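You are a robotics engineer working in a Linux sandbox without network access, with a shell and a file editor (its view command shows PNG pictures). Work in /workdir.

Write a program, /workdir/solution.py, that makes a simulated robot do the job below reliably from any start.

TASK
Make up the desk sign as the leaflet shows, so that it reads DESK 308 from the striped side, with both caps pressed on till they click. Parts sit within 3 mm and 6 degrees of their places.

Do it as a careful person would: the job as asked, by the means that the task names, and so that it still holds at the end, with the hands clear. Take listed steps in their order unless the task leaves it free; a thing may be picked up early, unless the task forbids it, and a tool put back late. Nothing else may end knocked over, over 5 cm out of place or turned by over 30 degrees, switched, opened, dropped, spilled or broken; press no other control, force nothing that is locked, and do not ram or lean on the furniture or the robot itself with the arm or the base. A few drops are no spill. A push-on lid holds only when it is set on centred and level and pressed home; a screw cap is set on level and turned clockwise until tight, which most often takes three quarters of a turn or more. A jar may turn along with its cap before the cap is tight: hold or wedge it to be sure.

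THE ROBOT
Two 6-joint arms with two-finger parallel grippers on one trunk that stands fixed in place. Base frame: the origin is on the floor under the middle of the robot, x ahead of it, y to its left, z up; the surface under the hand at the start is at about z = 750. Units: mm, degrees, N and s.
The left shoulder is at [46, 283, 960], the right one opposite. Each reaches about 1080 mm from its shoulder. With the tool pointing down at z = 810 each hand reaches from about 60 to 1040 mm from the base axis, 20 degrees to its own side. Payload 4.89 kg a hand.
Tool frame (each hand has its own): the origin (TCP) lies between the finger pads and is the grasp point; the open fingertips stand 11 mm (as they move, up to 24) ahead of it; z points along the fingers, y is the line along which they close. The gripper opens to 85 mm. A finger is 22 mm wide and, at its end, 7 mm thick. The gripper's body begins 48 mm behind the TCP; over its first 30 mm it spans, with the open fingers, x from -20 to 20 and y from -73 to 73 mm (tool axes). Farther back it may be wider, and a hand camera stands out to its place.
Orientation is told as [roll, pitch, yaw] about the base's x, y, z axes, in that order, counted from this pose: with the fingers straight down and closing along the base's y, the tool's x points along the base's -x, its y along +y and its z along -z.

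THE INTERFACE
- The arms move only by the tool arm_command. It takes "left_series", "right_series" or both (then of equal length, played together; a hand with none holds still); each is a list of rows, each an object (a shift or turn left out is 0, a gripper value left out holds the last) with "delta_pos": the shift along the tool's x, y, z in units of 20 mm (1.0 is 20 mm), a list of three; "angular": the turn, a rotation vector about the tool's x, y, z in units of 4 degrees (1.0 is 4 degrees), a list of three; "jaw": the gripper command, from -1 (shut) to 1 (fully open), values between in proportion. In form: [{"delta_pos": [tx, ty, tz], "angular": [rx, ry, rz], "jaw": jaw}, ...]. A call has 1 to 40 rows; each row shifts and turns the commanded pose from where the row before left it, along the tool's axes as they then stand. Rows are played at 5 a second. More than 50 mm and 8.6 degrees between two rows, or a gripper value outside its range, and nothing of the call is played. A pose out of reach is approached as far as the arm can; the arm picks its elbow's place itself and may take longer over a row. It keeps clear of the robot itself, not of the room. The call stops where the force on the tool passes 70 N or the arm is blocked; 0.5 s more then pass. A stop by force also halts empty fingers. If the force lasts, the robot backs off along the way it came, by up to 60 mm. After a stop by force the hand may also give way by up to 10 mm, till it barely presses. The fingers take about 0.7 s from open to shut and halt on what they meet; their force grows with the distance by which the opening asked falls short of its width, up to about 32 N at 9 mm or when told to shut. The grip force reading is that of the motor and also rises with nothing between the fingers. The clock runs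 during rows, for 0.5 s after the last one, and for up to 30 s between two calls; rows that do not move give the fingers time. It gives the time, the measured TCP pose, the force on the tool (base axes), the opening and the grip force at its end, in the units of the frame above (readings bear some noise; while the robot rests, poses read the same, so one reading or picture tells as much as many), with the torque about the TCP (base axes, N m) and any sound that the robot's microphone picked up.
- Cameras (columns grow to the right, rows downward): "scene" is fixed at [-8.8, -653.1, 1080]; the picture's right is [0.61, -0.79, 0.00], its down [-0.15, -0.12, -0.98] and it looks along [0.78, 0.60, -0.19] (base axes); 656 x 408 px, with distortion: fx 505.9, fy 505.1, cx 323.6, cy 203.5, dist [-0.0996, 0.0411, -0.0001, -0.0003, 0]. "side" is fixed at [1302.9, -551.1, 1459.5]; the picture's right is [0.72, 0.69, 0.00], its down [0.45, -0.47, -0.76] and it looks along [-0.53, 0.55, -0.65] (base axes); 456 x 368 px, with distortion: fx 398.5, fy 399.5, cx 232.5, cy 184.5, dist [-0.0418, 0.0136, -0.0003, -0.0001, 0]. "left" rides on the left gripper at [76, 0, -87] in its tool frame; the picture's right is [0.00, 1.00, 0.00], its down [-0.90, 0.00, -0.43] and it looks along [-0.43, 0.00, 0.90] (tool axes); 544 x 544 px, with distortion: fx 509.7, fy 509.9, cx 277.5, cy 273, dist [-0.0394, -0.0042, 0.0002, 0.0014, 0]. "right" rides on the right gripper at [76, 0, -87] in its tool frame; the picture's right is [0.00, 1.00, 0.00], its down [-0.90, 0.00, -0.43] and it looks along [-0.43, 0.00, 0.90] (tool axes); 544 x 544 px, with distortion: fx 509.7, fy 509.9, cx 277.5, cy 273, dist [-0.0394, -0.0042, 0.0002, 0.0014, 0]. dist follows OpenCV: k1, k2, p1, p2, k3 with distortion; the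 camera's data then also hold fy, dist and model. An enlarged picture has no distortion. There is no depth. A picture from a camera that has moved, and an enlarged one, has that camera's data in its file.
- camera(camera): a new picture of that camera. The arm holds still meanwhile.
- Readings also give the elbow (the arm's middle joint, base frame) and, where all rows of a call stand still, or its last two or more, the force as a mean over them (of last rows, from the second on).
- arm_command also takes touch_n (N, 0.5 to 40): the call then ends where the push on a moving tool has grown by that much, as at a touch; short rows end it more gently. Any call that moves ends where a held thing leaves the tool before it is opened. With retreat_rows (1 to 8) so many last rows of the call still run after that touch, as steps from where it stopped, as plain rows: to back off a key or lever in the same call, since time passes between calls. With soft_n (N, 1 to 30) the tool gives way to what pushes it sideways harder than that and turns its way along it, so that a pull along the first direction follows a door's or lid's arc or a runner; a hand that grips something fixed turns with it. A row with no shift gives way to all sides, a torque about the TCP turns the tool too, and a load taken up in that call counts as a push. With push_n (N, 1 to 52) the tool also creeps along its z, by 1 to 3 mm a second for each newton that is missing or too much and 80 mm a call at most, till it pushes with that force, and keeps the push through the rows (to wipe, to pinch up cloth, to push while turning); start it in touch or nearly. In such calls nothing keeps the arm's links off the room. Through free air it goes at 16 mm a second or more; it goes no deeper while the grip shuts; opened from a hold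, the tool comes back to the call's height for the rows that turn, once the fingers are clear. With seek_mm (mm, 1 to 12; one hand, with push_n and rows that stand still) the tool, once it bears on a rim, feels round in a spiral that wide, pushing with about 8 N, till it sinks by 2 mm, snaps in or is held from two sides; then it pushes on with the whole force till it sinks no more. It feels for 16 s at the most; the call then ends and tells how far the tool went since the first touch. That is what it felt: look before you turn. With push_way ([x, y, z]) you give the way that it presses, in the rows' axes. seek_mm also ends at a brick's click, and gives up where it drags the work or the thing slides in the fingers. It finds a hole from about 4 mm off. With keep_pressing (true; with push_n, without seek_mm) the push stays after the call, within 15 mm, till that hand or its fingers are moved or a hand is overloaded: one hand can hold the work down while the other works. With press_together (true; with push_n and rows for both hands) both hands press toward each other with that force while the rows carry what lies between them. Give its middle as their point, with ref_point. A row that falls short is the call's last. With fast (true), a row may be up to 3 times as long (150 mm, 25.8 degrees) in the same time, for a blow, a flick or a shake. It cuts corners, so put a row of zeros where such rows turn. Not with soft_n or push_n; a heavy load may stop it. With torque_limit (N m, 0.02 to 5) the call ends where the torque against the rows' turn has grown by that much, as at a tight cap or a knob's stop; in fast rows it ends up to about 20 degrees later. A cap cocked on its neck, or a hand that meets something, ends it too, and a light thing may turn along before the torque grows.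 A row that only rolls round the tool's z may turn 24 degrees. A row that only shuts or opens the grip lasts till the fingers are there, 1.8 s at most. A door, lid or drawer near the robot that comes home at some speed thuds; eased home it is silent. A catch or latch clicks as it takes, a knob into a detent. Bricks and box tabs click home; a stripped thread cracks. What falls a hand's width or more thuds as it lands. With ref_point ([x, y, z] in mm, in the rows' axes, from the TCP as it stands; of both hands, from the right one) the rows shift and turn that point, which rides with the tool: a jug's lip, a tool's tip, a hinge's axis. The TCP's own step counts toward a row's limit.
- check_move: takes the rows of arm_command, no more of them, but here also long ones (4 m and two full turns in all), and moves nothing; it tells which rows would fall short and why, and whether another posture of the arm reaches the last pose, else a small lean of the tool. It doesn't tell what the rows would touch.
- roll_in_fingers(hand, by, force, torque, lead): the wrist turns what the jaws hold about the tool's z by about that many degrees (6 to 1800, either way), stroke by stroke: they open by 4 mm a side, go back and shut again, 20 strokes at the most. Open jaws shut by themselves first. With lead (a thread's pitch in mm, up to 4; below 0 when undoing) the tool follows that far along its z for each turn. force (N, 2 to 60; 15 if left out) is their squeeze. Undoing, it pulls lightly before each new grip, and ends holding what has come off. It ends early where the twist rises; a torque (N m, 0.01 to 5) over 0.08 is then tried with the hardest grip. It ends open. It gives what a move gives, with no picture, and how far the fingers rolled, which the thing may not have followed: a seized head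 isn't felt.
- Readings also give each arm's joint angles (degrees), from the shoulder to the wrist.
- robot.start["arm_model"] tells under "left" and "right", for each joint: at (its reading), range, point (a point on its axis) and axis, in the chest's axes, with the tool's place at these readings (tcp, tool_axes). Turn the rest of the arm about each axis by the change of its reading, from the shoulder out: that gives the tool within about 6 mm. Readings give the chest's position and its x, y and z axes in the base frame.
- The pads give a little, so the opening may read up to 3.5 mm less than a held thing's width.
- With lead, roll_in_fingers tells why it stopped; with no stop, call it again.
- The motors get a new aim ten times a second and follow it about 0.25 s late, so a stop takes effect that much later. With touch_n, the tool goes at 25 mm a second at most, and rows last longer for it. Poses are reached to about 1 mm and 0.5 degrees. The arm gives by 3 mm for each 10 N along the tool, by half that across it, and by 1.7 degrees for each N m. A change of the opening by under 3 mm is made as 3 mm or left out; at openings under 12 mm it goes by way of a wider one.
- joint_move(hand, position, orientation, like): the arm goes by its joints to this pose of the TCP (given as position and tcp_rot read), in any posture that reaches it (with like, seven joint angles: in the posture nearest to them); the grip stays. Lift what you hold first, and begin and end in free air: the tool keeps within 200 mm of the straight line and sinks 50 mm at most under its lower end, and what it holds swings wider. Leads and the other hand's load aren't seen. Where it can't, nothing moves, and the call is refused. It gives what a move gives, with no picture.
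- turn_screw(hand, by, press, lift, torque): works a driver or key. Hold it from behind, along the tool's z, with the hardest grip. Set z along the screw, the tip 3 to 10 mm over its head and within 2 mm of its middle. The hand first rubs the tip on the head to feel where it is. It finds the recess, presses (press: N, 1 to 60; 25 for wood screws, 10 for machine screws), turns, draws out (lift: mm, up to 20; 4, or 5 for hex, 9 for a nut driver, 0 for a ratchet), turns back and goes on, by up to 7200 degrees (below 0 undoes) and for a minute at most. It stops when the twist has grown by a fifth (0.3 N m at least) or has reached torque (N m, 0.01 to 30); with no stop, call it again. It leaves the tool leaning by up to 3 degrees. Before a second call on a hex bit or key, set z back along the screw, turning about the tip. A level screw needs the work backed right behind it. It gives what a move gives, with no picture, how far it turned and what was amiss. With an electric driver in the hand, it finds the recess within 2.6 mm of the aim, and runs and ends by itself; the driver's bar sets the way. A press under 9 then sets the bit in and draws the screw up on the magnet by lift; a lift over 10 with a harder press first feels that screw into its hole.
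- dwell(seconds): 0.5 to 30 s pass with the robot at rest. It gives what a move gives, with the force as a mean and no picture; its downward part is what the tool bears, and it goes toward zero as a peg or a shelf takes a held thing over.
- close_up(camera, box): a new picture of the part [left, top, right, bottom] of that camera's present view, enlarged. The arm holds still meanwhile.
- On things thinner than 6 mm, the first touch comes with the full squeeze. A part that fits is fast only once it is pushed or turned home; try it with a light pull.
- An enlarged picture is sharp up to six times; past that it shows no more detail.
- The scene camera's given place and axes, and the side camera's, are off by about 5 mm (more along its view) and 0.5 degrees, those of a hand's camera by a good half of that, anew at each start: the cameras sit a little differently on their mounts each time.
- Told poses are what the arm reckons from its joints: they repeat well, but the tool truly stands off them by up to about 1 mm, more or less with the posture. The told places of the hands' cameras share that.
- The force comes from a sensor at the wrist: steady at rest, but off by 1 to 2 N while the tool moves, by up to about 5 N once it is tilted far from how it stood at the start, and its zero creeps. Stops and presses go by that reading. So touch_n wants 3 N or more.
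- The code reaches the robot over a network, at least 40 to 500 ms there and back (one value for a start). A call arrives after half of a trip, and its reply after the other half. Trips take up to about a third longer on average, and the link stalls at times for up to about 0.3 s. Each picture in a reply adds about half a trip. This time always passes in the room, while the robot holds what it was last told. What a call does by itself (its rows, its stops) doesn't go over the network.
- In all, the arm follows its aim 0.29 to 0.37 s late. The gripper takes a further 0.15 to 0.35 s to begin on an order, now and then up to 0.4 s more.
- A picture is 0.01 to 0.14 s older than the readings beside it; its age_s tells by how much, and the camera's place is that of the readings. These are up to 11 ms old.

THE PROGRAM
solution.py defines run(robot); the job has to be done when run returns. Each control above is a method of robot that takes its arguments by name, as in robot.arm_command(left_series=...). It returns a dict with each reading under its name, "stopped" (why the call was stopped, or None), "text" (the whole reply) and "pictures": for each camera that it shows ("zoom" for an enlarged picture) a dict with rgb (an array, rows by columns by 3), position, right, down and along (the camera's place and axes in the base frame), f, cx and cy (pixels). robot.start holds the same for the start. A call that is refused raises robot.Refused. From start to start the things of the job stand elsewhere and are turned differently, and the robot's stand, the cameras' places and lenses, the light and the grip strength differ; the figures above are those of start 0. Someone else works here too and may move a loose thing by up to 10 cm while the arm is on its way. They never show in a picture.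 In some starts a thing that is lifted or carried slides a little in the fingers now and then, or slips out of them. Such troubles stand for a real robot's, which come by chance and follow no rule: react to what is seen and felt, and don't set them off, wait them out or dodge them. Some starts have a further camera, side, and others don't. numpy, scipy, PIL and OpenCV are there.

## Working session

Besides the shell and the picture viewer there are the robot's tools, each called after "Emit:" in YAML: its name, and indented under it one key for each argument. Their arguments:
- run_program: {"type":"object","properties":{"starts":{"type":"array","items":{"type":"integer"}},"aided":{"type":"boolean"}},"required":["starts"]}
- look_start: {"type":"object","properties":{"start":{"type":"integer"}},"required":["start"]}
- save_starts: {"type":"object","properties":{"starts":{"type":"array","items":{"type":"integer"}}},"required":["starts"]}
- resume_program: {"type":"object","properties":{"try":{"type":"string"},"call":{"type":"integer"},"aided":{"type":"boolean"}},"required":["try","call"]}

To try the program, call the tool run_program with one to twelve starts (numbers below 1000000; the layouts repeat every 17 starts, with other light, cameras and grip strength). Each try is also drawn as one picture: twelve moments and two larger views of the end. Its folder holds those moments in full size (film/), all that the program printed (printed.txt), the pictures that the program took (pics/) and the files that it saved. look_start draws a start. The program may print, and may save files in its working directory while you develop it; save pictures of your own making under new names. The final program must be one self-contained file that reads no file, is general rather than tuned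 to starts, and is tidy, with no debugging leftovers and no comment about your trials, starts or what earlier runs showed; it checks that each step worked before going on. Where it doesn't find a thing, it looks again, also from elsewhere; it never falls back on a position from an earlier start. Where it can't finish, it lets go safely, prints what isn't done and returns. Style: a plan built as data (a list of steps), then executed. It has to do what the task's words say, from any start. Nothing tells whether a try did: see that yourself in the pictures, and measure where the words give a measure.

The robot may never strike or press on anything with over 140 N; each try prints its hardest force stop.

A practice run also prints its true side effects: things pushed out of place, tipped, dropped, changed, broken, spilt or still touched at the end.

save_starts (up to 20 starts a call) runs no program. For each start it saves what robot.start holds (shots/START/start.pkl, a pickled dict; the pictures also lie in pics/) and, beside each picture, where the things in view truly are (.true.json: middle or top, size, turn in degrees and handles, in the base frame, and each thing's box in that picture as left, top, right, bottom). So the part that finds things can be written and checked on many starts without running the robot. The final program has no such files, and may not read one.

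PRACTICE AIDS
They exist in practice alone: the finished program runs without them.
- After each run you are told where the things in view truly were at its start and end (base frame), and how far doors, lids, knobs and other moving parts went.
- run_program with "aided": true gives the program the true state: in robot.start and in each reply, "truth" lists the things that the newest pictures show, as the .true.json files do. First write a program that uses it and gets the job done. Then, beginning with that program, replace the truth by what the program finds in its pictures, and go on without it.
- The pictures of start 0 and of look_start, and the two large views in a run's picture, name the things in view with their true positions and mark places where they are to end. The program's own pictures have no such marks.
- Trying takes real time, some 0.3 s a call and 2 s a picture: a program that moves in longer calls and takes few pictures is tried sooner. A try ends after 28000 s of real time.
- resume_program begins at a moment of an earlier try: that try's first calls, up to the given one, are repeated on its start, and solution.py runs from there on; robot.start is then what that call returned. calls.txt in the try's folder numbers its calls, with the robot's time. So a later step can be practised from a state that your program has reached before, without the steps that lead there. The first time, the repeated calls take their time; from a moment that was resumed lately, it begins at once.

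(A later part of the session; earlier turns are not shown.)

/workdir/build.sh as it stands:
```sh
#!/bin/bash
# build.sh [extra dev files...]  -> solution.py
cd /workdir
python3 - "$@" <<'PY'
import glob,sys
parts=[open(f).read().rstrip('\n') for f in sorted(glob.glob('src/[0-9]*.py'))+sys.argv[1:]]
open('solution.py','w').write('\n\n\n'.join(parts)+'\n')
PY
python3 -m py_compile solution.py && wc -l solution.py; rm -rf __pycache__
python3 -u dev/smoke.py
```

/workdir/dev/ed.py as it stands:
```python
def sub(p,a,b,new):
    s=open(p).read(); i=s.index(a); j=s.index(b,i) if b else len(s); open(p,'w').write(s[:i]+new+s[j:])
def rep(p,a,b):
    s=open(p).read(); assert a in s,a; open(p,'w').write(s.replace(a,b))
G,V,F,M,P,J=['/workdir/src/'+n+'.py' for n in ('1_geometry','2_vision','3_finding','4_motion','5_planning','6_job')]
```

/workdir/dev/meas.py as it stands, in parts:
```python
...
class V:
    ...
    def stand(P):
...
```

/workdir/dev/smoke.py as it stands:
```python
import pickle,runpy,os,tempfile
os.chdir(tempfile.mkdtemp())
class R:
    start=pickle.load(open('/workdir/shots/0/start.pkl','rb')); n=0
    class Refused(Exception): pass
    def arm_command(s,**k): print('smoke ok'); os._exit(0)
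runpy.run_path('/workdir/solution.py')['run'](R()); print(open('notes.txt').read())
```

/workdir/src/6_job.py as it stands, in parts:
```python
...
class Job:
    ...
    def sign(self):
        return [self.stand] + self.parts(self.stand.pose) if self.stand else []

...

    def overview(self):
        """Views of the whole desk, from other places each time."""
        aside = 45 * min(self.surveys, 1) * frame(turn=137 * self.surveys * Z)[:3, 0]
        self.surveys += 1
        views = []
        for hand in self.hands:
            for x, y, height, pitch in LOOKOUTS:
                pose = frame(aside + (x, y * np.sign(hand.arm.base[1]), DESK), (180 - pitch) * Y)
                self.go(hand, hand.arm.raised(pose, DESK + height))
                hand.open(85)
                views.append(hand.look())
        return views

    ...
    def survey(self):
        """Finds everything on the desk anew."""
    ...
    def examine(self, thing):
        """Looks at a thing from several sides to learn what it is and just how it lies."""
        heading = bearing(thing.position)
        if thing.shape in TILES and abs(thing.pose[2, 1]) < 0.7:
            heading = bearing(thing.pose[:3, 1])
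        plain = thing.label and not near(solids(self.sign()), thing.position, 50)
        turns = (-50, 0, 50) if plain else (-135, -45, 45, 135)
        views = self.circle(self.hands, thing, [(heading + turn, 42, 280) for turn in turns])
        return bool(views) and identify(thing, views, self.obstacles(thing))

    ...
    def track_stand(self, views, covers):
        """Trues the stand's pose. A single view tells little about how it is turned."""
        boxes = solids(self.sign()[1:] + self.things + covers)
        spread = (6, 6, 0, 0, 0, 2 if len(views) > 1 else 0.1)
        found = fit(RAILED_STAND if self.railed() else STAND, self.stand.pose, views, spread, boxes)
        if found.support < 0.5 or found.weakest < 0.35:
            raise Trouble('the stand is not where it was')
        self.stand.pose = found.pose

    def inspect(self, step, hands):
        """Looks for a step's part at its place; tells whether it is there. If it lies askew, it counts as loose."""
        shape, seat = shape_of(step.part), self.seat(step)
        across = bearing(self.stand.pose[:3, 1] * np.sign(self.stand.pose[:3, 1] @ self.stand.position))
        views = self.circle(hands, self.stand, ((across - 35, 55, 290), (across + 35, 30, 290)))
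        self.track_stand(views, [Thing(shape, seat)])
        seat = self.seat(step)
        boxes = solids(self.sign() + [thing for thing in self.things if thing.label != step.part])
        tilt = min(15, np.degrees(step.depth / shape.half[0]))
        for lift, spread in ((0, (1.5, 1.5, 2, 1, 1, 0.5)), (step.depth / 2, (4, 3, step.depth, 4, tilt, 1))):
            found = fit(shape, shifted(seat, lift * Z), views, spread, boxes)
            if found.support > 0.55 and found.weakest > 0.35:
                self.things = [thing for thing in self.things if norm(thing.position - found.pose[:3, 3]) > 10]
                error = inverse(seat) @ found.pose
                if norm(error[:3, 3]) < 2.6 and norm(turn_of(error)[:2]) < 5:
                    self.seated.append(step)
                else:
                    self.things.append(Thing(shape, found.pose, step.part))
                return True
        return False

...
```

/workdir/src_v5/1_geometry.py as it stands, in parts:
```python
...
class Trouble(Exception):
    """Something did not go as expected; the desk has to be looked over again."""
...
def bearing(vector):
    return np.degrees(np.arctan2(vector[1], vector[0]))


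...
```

View /workdir/pics/m1.png

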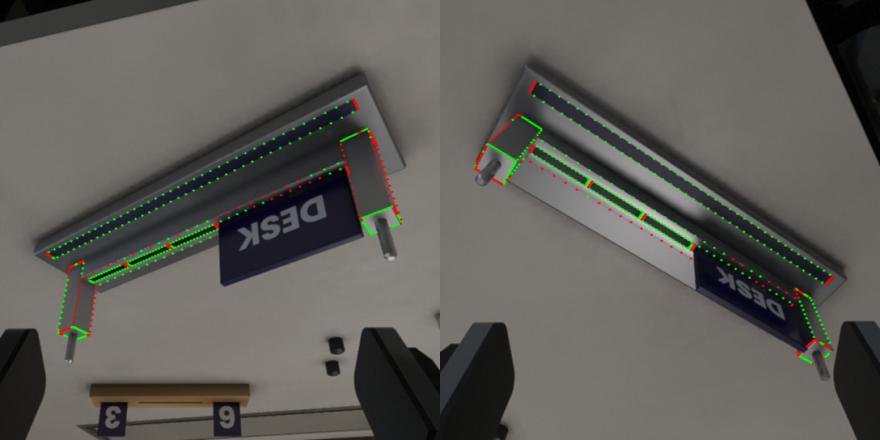

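```bash
cd /workdir/dev && python3 - <<'E'
from ed import *
rep(J,"""        if found.support < 0.5 or found.weakest < 0.35:
            raise Trouble('the stand is not""","""        if found.support < 0.42 or found.weakest < 0.32:
            raise Trouble('the stand is not""")
rep(J,"    def overview(self):",'''    def swerve(self):
        """The angle by which close looks are turned aside, so that they come from elsewhere after each survey."""
        return 18 * np.sin(2.4 * (self.surveys - 1))

    def overview(self):''')
rep(J,"[(heading + turn, 42, 280) for turn in turns]","[(heading + self.swerve() + turn, 42, 280) for turn in turns]")
rep(J,"across = bearing(self.stand.pose[:3, 1] * np.sign(self.stand.pose[:3, 1] @ self.stand.position))\n","across = self.swerve() + bearing(self.stand.pose[:3, 1] * (self.stand.pose[:3, 1] @ self.stand.position))\n")
E
cd ..; awk 'length>120 {print FILENAME":"FNR": "length}' src/*.py; ./build.sh dev/harness.py; rm -rf src_v6; cp -r src src_v6
```

```text
2005 solution.py
smoke ok
```

Emit:
run_program:
  starts: [126,127,128,129,130,131,132,133,134,135,136,137]
  aided: true

```text
start 126: the program ran to its end; ended at 632 s after 298 calls; force stops 0; side effects: none; picture: runs/037_start126/film.png
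truly, at the start (base frame, mm): sign stand middle [885.0, -77.0, 795.0], turned -168.0 degrees; word tile middle [869.0, -293.0, 784.0], turned -68.0 degrees; number three tile middle [896.0, -362.0, 784.0], turned -68.0 degrees; number zero tile middle [793.0, 260.0, 784.0], turned -122.0 degrees; number eight tile middle [850.0, 354.0, 784.0], turned -122.0 degrees; top rail middle [582.0, -18.0, 757.0], turned 102.0 degrees; post cap middle [713.0, -284.0, 758.0], turned -15.0 degrees; post cap middle [704.0, 61.0, 758.0], turned -28.0 degrees; number six tile middle [841.0, -223.0, 784.0], turned -68.0 degrees; number five tile middle [822.0, 307.0, 784.0], turned -122.0 degrees; slotted block middle [869.0, -293.0, 759.0], turned -68.0 degrees; slotted block middle [822.0, 307.0, 759.0], turned -122.0 degrees
truly, at the end (base frame, mm): sign stand middle [885.0, -77.0, 795.0], turned -168.0 degrees; word tile middle [942.0, -65.0, 794.0], turned -168.0 degrees; number three tile middle [881.0, -78.0, 794.0], turned -168.0 degrees; number zero tile middle [843.0, -86.0, 794.0], turned -168.0 degrees; number eight tile middle [805.0, -94.0, 794.0], turned -168.0 degrees; top rail middle [886.0, -77.0, 825.0], turned 12.0 degrees; post cap middle [778.0, -100.0, 840.0], turned -2.0 degrees; post cap middle [993.0, -54.0, 840.0], turned -48.0 degrees

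start 127: the program ran to its end; ended at 638 s after 316 calls; force stops 0; side effects: none; picture: runs/037_start127/film.png
truly, at the start (base frame, mm): sign stand middle [816.0, -11.0, 795.0], turned -140.0 degrees; word tile middle [902.0, -271.0, 784.0], turned -93.0 degrees; number three tile middle [898.0, -346.0, 784.0], turned -93.0 degrees; number zero tile middle [894.0, 227.0, 784.0], turned -73.0 degrees; number eight tile middle [863.0, 332.0, 784.0], turned -73.0 degrees; top rail middle [768.0, 332.0, 757.0], turned 76.0 degrees; post cap middle [789.0, -410.0, 758.0], turned -170.0 degrees; post cap middle [839.0, -350.0, 758.0], turned 0.0 degrees; number five tile middle [878.0, 280.0, 784.0], turned -73.0 degrees; slotted block middle [878.0, 280.0, 759.0], turned -73.0 degrees; number six tile middle [906.0, -196.0, 784.0], turned -93.0 degrees
truly, at the end (base frame, mm): sign stand middle [816.0, -11.0, 795.0], turned -140.0 degrees; word tile middle [860.0, 26.0, 794.0], turned -140.0 degrees; number three tile middle [812.0, -15.0, 794.0], turned -140.0 degrees; number zero tile middle [783.0, -39.0, 794.0], turned -140.0 degrees; number eight tile middle [753.0, -65.0, 794.0], turned -140.0 degrees; top rail middle [816.0, -12.0, 825.0], turned 40.0 degrees; post cap middle [731.0, -82.0, 840.0], turned -160.0 degrees; post cap middle [900.0, 59.0, 840.0], turned 40.0 degrees

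start 128: the program ran to its end; ended at 545 s after 289 calls; force stops 0; side effects: none; picture: runs/037_start128/film.png
truly, at the start (base frame, mm): sign stand middle [850.0, -60.0, 795.0], turned -171.0 degrees; word tile middle [851.0, -251.0, 784.0], turned -99.0 degrees; number three tile middle [839.0, -325.0, 784.0], turned -99.0 degrees; number zero tile middle [804.0, 253.0, 784.0], turned -103.0 degrees; number eight tile middle [828.0, 360.0, 784.0], turned -103.0 degrees; top rail middle [646.0, 69.0, 757.0], turned 7.0 degrees; post cap middle [960.0, -221.0, 758.0], turned -144.0 degrees; post cap middle [678.0, -267.0, 758.0], turned 7.0 degrees; slotted block middle [851.0, -251.0, 759.0], turned -99.0 degrees; number six tile middle [862.0, -177.0, 784.0], turned -99.0 degrees; number five tile middle [816.0, 307.0, 784.0], turned -103.0 degrees; slotted block middle [816.0, 307.0, 759.0], turned -103.0 degrees
truly, at the end (base frame, mm): sign stand middle [850.0, -60.0, 795.0], turned -171.0 degrees; word tile middle [908.0, -52.0, 794.0], turned -171.0 degrees; number three tile middle [845.0, -61.0, 794.0], turned -171.0 degrees; number zero tile middle [807.0, -67.0, 794.0], turned -171.0 degrees; number eight tile middle [769.0, -73.0, 794.0], turned -171.0 degrees; top rail middle [850.0, -61.0, 825.0], turned 9.0 degrees; post cap middle [959.0, -44.0, 840.0], turned -136.0 degrees; post cap middle [741.0, -77.0, 840.0], turned 17.0 degrees

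start 129: the program ran to its end; ended at 594 s after 303 calls; force stops 0; side effects: none; picture: runs/037_start129/film.png
truly, at the start (base frame, mm): sign stand middle [709.0, 86.0, 795.0], turned 95.0 degrees; word tile middle [939.0, -255.0, 784.0], turned -51.0 degrees; number three tile middle [986.0, -314.0, 784.0], turned -51.0 degrees; number zero tile middle [915.0, 277.0, 784.0], turned -113.0 degrees; number eight tile middle [958.0, 379.0, 784.0], turned -113.0 degrees; top rail middle [795.0, 277.0, 757.0], turned -86.0 degrees; post cap middle [827.0, -106.0, 758.0], turned 162.0 degrees; post cap middle [726.0, -145.0, 758.0], turned -53.0 degrees; number six tile middle [892.0, -197.0, 784.0], turned -51.0 degrees; number five tile middle [937.0, 328.0, 784.0], turned -113.0 degrees; slotted block middle [939.0, -255.0, 759.0], turned -51.0 degrees; slotted block middle [937.0, 328.0, 759.0], turned -113.0 degrees
truly, at the end (base frame, mm): sign stand middle [709.0, 86.0, 795.0], turned 95.0 degrees; word tile middle [715.0, 28.0, 794.0], turned 95.0 degrees; number three tile middle [709.0, 91.0, 794.0], turned 95.0 degrees; number zero tile middle [706.0, 129.0, 794.0], turned 95.0 degrees; number eight tile middle [702.0, 168.0, 794.0], turned 95.0 degrees; top rail middle [710.0, 86.0, 825.0], turned -85.0 degrees; post cap middle [699.0, 196.0, 840.0], turned -162.0 degrees; post cap middle [719.0, -23.0, 840.0], turned -52.0 degrees

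start 130: the program ran to its end; ended at 1555 s after 707 calls; force stops 0; side effects: none; picture: runs/037_start130/film.png
truly, at the start (base frame, mm): sign stand middle [696.0, 112.0, 795.0], turned -106.0 degrees; word tile middle [862.0, -269.0, 784.0], turned -57.0 degrees; number three tile middle [903.0, -331.0, 784.0], turned -57.0 degrees; number zero tile middle [835.0, 157.0, 784.0], turned -103.0 degrees; number eight tile middle [859.0, 265.0, 784.0], turned -103.0 degrees; top rail middle [654.0, -179.0, 757.0], turned 136.0 degrees; post cap middle [751.0, -340.0, 758.0], turned 137.0 degrees; post cap middle [792.0, -424.0, 758.0], turned 97.0 degrees; number six tile middle [821.0, -206.0, 784.0], turned -57.0 degrees; number five tile middle [847.0, 211.0, 784.0], turned -103.0 degrees; slotted block middle [862.0, -269.0, 759.0], turned -57.0 degrees; slotted block middle [847.0, 211.0, 759.0], turned -103.0 degrees
truly, at the end (base frame, mm): sign stand middle [696.0, 112.0, 795.0], turned -106.0 degrees; word tile middle [713.0, 168.0, 794.0], turned -106.0 degrees; number three tile middle [695.0, 108.0, 794.0], turned -106.0 degrees; number zero tile middle [684.0, 71.0, 794.0], turned -106.0 degrees; number eight tile middle [673.0, 34.0, 794.0], turned -106.0 degrees; top rail middle [696.0, 112.0, 825.0], turned -106.0 degrees; post cap middle [727.0, 218.0, 840.0], turned -174.0 degrees; post cap middle [665.0, 7.0, 840.0], turned 112.0 degrees

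start 131: the program ran to its end; ended at 1641 s after 683 calls; force stops 0; side effects: none; picture: runs/037_start131/film.png
truly, at the start (base frame, mm): sign stand middle [837.0, 37.0, 795.0], turned -179.0 degrees; word tile middle [828.0, -222.0, 784.0], turned -109.0 degrees; number three tile middle [804.0, -293.0, 784.0], turned -109.0 degrees; number zero tile middle [814.0, 309.0, 784.0], turned -114.0 degrees; number eight tile middle [858.0, 410.0, 784.0], turned -114.0 degrees; top rail middle [667.0, 88.0, 757.0], turned 92.0 degrees; post cap middle [1019.0, -132.0, 758.0], turned 84.0 degrees; post cap middle [729.0, -145.0, 758.0], turned -52.0 degrees; number five tile middle [836.0, 360.0, 784.0], turned -114.0 degrees; slotted block middle [836.0, 360.0, 759.0], turned -114.0 degrees; slotted block middle [828.0, -222.0, 759.0], turned -109.0 degrees; number six tile middle [851.0, -151.0, 784.0], turned -109.0 degrees
truly, at the end (base frame, mm): sign stand middle [837.0, 37.0, 795.0], turned -179.0 degrees; word tile middle [895.0, 38.0, 794.0], turned -179.0 degrees; number three tile middle [832.0, 37.0, 794.0], turned -179.0 degrees; number zero tile middle [794.0, 37.0, 794.0], turned -179.0 degrees; number eight tile middle [754.0, 36.0, 794.0], turned -179.0 degrees; top rail middle [836.0, 38.0, 825.0], turned -179.0 degrees; post cap middle [947.0, 39.0, 840.0], turned 85.0 degrees; post cap middle [727.0, 36.0, 840.0], turned -51.0 degrees

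start 132: the program ran to its end; ended at 1120 s after 530 calls; force stops 0; side effects: none; picture: runs/037_start132/film.png
truly, at the start (base frame, mm): sign stand middle [890.0, -44.0, 795.0], turned 91.0 degrees; word tile middle [874.0, -367.0, 784.0], turned -94.0 degrees; number three tile middle [869.0, -442.0, 784.0], turned -94.0 degrees; number zero tile middle [835.0, 139.0, 784.0], turned -92.0 degrees; number eight tile middle [839.0, 249.0, 784.0], turned -92.0 degrees; top rail middle [683.0, -3.0, 757.0], turned -93.0 degrees; post cap middle [783.0, -117.0, 758.0], turned 51.0 degrees; post cap middle [774.0, 28.0, 758.0], turned -90.0 degrees; number five tile middle [837.0, 194.0, 784.0], turned -92.0 degrees; number six tile middle [879.0, -292.0, 784.0], turned -94.0 degrees; slotted block middle [837.0, 194.0, 759.0], turned -92.0 degrees
truly, at the end (base frame, mm): sign stand middle [890.0, -44.0, 795.0], turned 91.0 degrees; word tile middle [891.0, -102.0, 794.0], turned 91.0 degrees; number three tile middle [890.0, -39.0, 794.0], turned 91.0 degrees; number zero tile middle [889.0, -1.0, 794.0], turned 91.0 degrees; number eight tile middle [888.0, 38.0, 794.0], turned 91.0 degrees; top rail middle [890.0, -44.0, 825.0], turned -89.0 degrees; post cap middle [893.0, -154.0, 840.0], turned 52.0 degrees; post cap middle [887.0, 66.0, 840.0], turned -88.0 degrees

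start 133: the program ran to its end; ended at 540 s after 288 calls; force stops 0; side effects: none; picture: runs/037_start133/film.png
truly, at the start (base frame, mm): sign stand middle [852.0, 34.0, 795.0], turned 53.0 degrees; word tile middle [908.0, -292.0, 784.0], turned -94.0 degrees; number three tile middle [903.0, -367.0, 784.0], turned -94.0 degrees; number zero tile middle [809.0, 222.0, 784.0], turned -121.0 degrees; number eight tile middle [866.0, 316.0, 784.0], turned -121.0 degrees; top rail middle [638.0, 47.0, 757.0], turned 61.0 degrees; post cap middle [780.0, -132.0, 758.0], turned -89.0 degrees; post cap middle [936.0, -153.0, 758.0], turned 97.0 degrees; number five tile middle [837.0, 269.0, 784.0], turned -121.0 degrees; slotted block middle [908.0, -292.0, 759.0], turned -94.0 degrees; number six tile middle [914.0, -217.0, 784.0], turned -94.0 degrees; slotted block middle [837.0, 269.0, 759.0], turned -121.0 degrees
truly, at the end (base frame, mm): sign stand middle [852.0, 33.0, 795.0], turned 53.0 degrees; word tile middle [817.0, -13.0, 794.0], turned 53.0 degrees; number three tile middle [855.0, 37.0, 794.0], turned 53.0 degrees; number zero tile middle [878.0, 68.0, 794.0], turned 53.0 degrees; number eight tile middle [902.0, 99.0, 794.0], turned 53.0 degrees; top rail middle [852.0, 33.0, 825.0], turned 53.0 degrees; post cap middle [785.0, -54.0, 840.0], turned -97.0 degrees; post cap middle [918.0, 121.0, 840.0], turned 149.0 degrees

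start 134: the program ran to its end; ended at 631 s after 330 calls; force stops 0; side effects: none; picture: runs/037_start134/film.png
truly, at the start (base frame, mm): sign stand middle [869.0, -198.0, 795.0], turned -173.0 degrees; word tile middle [659.0, -345.0, 784.0], turned -93.0 degrees; number three tile middle [655.0, -420.0, 784.0], turned -93.0 degrees; number zero tile middle [876.0, 21.0, 784.0], turned -52.0 degrees; number eight tile middle [809.0, 109.0, 784.0], turned -52.0 degrees; top rail middle [632.0, -21.0, 757.0], turned 67.0 degrees; post cap middle [792.0, -52.0, 758.0], turned 134.0 degrees; post cap middle [767.0, -341.0, 758.0], turned -131.0 degrees; slotted block middle [659.0, -345.0, 759.0], turned -93.0 degrees; number six tile middle [663.0, -270.0, 784.0], turned -93.0 degrees; number five tile middle [843.0, 65.0, 784.0], turned -52.0 degrees; slotted block middle [843.0, 65.0, 759.0], turned -52.0 degrees
truly, at the end (base frame, mm): sign stand middle [869.0, -198.0, 795.0], turned -173.0 degrees; word tile middle [927.0, -191.0, 794.0], turned -173.0 degrees; number three tile middle [865.0, -199.0, 794.0], turned -173.0 degrees; number zero tile middle [826.0, -204.0, 794.0], turned -173.0 degrees; number eight tile middle [788.0, -209.0, 794.0], turned -173.0 degrees; top rail middle [869.0, -198.0, 825.0], turned 7.0 degrees; post cap middle [978.0, -184.0, 840.0], turned 111.0 degrees; post cap middle [760.0, -212.0, 840.0], turned -125.0 degrees

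start 135: the program ran to its end; ended at 1138 s after 542 calls; force stops 0; side effects: none; picture: runs/037_start135/film.png
truly, at the start (base frame, mm): sign stand middle [676.0, 8.0, 795.0], turned 64.0 degrees; word tile middle [793.0, -309.0, 784.0], turned -55.0 degrees; number three tile middle [836.0, -371.0, 784.0], turned -55.0 degrees; number zero tile middle [878.0, 162.0, 784.0], turned -61.0 degrees; number eight tile middle [825.0, 258.0, 784.0], turned -61.0 degrees; top rail middle [955.0, 197.0, 757.0], turned 98.0 degrees; post cap middle [913.0, -224.0, 758.0], turned 89.0 degrees; post cap middle [864.0, -81.0, 758.0], turned 179.0 degrees; number six tile middle [750.0, -248.0, 784.0], turned -55.0 degrees; slotted block middle [793.0, -309.0, 759.0], turned -55.0 degrees; number five tile middle [852.0, 210.0, 784.0], turned -61.0 degrees
truly, at the end (base frame, mm): sign stand middle [676.0, 8.0, 795.0], turned 64.0 degrees; word tile middle [651.0, -45.0, 794.0], turned 64.0 degrees; number three tile middle [678.0, 12.0, 794.0], turned 64.0 degrees; number zero tile middle [695.0, 47.0, 794.0], turned 64.0 degrees; number eight tile middle [712.0, 82.0, 794.0], turned 64.0 degrees; top rail middle [676.0, 7.0, 825.0], turned -116.0 degrees; post cap middle [724.0, 107.0, 840.0], turned 108.0 degrees; post cap middle [628.0, -92.0, 840.0], turned -176.0 degrees

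start 136: the program ran to its end; ended at 9394 s after 3810 calls; force stops 0; side effects: sign eight on the floor; picture: runs/037_start136/film.png
truly, at the start (base frame, mm): sign stand middle [661.0, 10.0, 795.0], turned -131.0 degrees; word tile middle [944.0, -288.0, 784.0], turned -101.0 degrees; number three tile middle [929.0, -361.0, 784.0], turned -101.0 degrees; number zero tile middle [834.0, 150.0, 784.0], turned -106.0 degrees; number eight tile middle [865.0, 256.0, 784.0], turned -106.0 degrees; top rail middle [705.0, -308.0, 757.0], turned 66.0 degrees; post cap middle [847.0, 0.0, 758.0], turned -76.0 degrees; post cap middle [820.0, -116.0, 758.0], turned -11.0 degrees; number five tile middle [850.0, 203.0, 784.0], turned -106.0 degrees; slotted block middle [850.0, 203.0, 759.0], turned -106.0 degrees; number six tile middle [959.0, -214.0, 784.0], turned -101.0 degrees; slotted block middle [944.0, -288.0, 759.0], turned -101.0 degrees
truly, at the end (base frame, mm): sign stand middle [661.0, 10.0, 795.0], turned -131.0 degrees; word tile middle [698.0, 54.0, 794.0], turned -131.0 degrees; number three tile middle [658.0, 7.0, 794.0], turned -130.0 degrees; number zero tile middle [634.0, -23.0, 794.0], turned -131.0 degrees; number eight tile middle [364.0, -68.0, 2.0], turned -136.0 degrees; top rail middle [705.0, -308.0, 757.0], turned 66.0 degrees; post cap middle [847.0, 0.0, 758.0], turned -76.0 degrees; post cap middle [820.0, -116.0, 758.0], turned -11.0 degrees

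start 137: the program ran to its end; ended at 598 s after 288 calls; force stops 0; side effects: none; picture: runs/037_start137/film.png
truly, at the start (base frame, mm): sign stand middle [527.0, -291.0, 795.0], turned -68.0 degrees; word tile middle [891.0, -411.0, 784.0], turned -104.0 degrees; number three tile middle [873.0, -484.0, 784.0], turned -104.0 degrees; number zero tile middle [630.0, 113.0, 784.0], turned -116.0 degrees; number eight tile middle [678.0, 212.0, 784.0], turned -116.0 degrees; top rail middle [795.0, 7.0, 757.0], turned -120.0 degrees; post cap middle [777.0, -195.0, 758.0], turned 0.0 degrees; post cap middle [843.0, -198.0, 758.0], turned 122.0 degrees; number five tile middle [654.0, 163.0, 784.0], turned -116.0 degrees; slotted block middle [654.0, 163.0, 759.0], turned -116.0 degrees; desk sign leaflet middle [1057.0, 138.0, 883.0], turned -87.0 degrees
truly, at the end (base frame, mm): sign stand middle [527.0, -291.0, 795.0], turned -68.0 degrees; word tile middle [504.0, -237.0, 794.0], turned -68.0 degrees; number three tile middle [529.0, -295.0, 794.0], turned -68.0 degrees; number zero tile middle [543.0, -330.0, 794.0], turned -68.0 degrees; number eight tile middle [558.0, -367.0, 794.0], turned -68.0 degrees; top rail middle [527.0, -291.0, 825.0], turned 112.0 degrees; post cap middle [485.0, -189.0, 840.0], turned 23.0 degrees; post cap middle [569.0, -392.0, 840.0], turned 114.0 degrees
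```

```bash
cd /workdir && dev/nt 037 | cut -c1-220 | head -150
```

```text
== 126
END 632.1s undone 0|

== 127
END 637.4s undone 0|

== 128
END 544.6s undone 0|

== 129
END 594.2s undone 0|

== 130
339s insert 8 tile slipped out of fingers|504s set_down 8 tile slipped out of fingers|683s drag|852s set_down 8 tile slipped out of fingers|996s show 8 tile slipped out of fingers|1198s hand_over|1311s grasp cap did not 

== 131
357s insert 8 tile slipped out of fingers|540s set_down tile slipped out of fingers|716s grasp tile did not come between fingers|893s show tile slipped out of fingers|1110s hand_over|1119s insert 8 tile slipped out of fi

== 132
152s insert DESK tile slipped out of fingers|445s set_down 8 tile slipped out of fingers|589s set_down 8 tile slipped out of fingers|750s set_down|841s insert rail slipped out of fingers|END 1119.8s undone 0|

== 133
END 539.9s undone 0|

== 134
271s set_down|378s set_down|END 631.2s undone 0|

== 135
198s insert 3 tile slipped out of fingers|375s insert 0 tile slipped out of fingers|576s insert 0 tile slipped out of fingers|747s set_down|828s hand_over|END 1137.9s undone 0|

== 136
147s insert DESK tile slipped out of fingers|308s grasp DESK tile did not come between fingers|473s grasp DESK tile did not come between fingers|628s grasp DESK tile did not come between fingers|786s grasp DESK tile did 

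== 137
END 597.8s undone 0|
```

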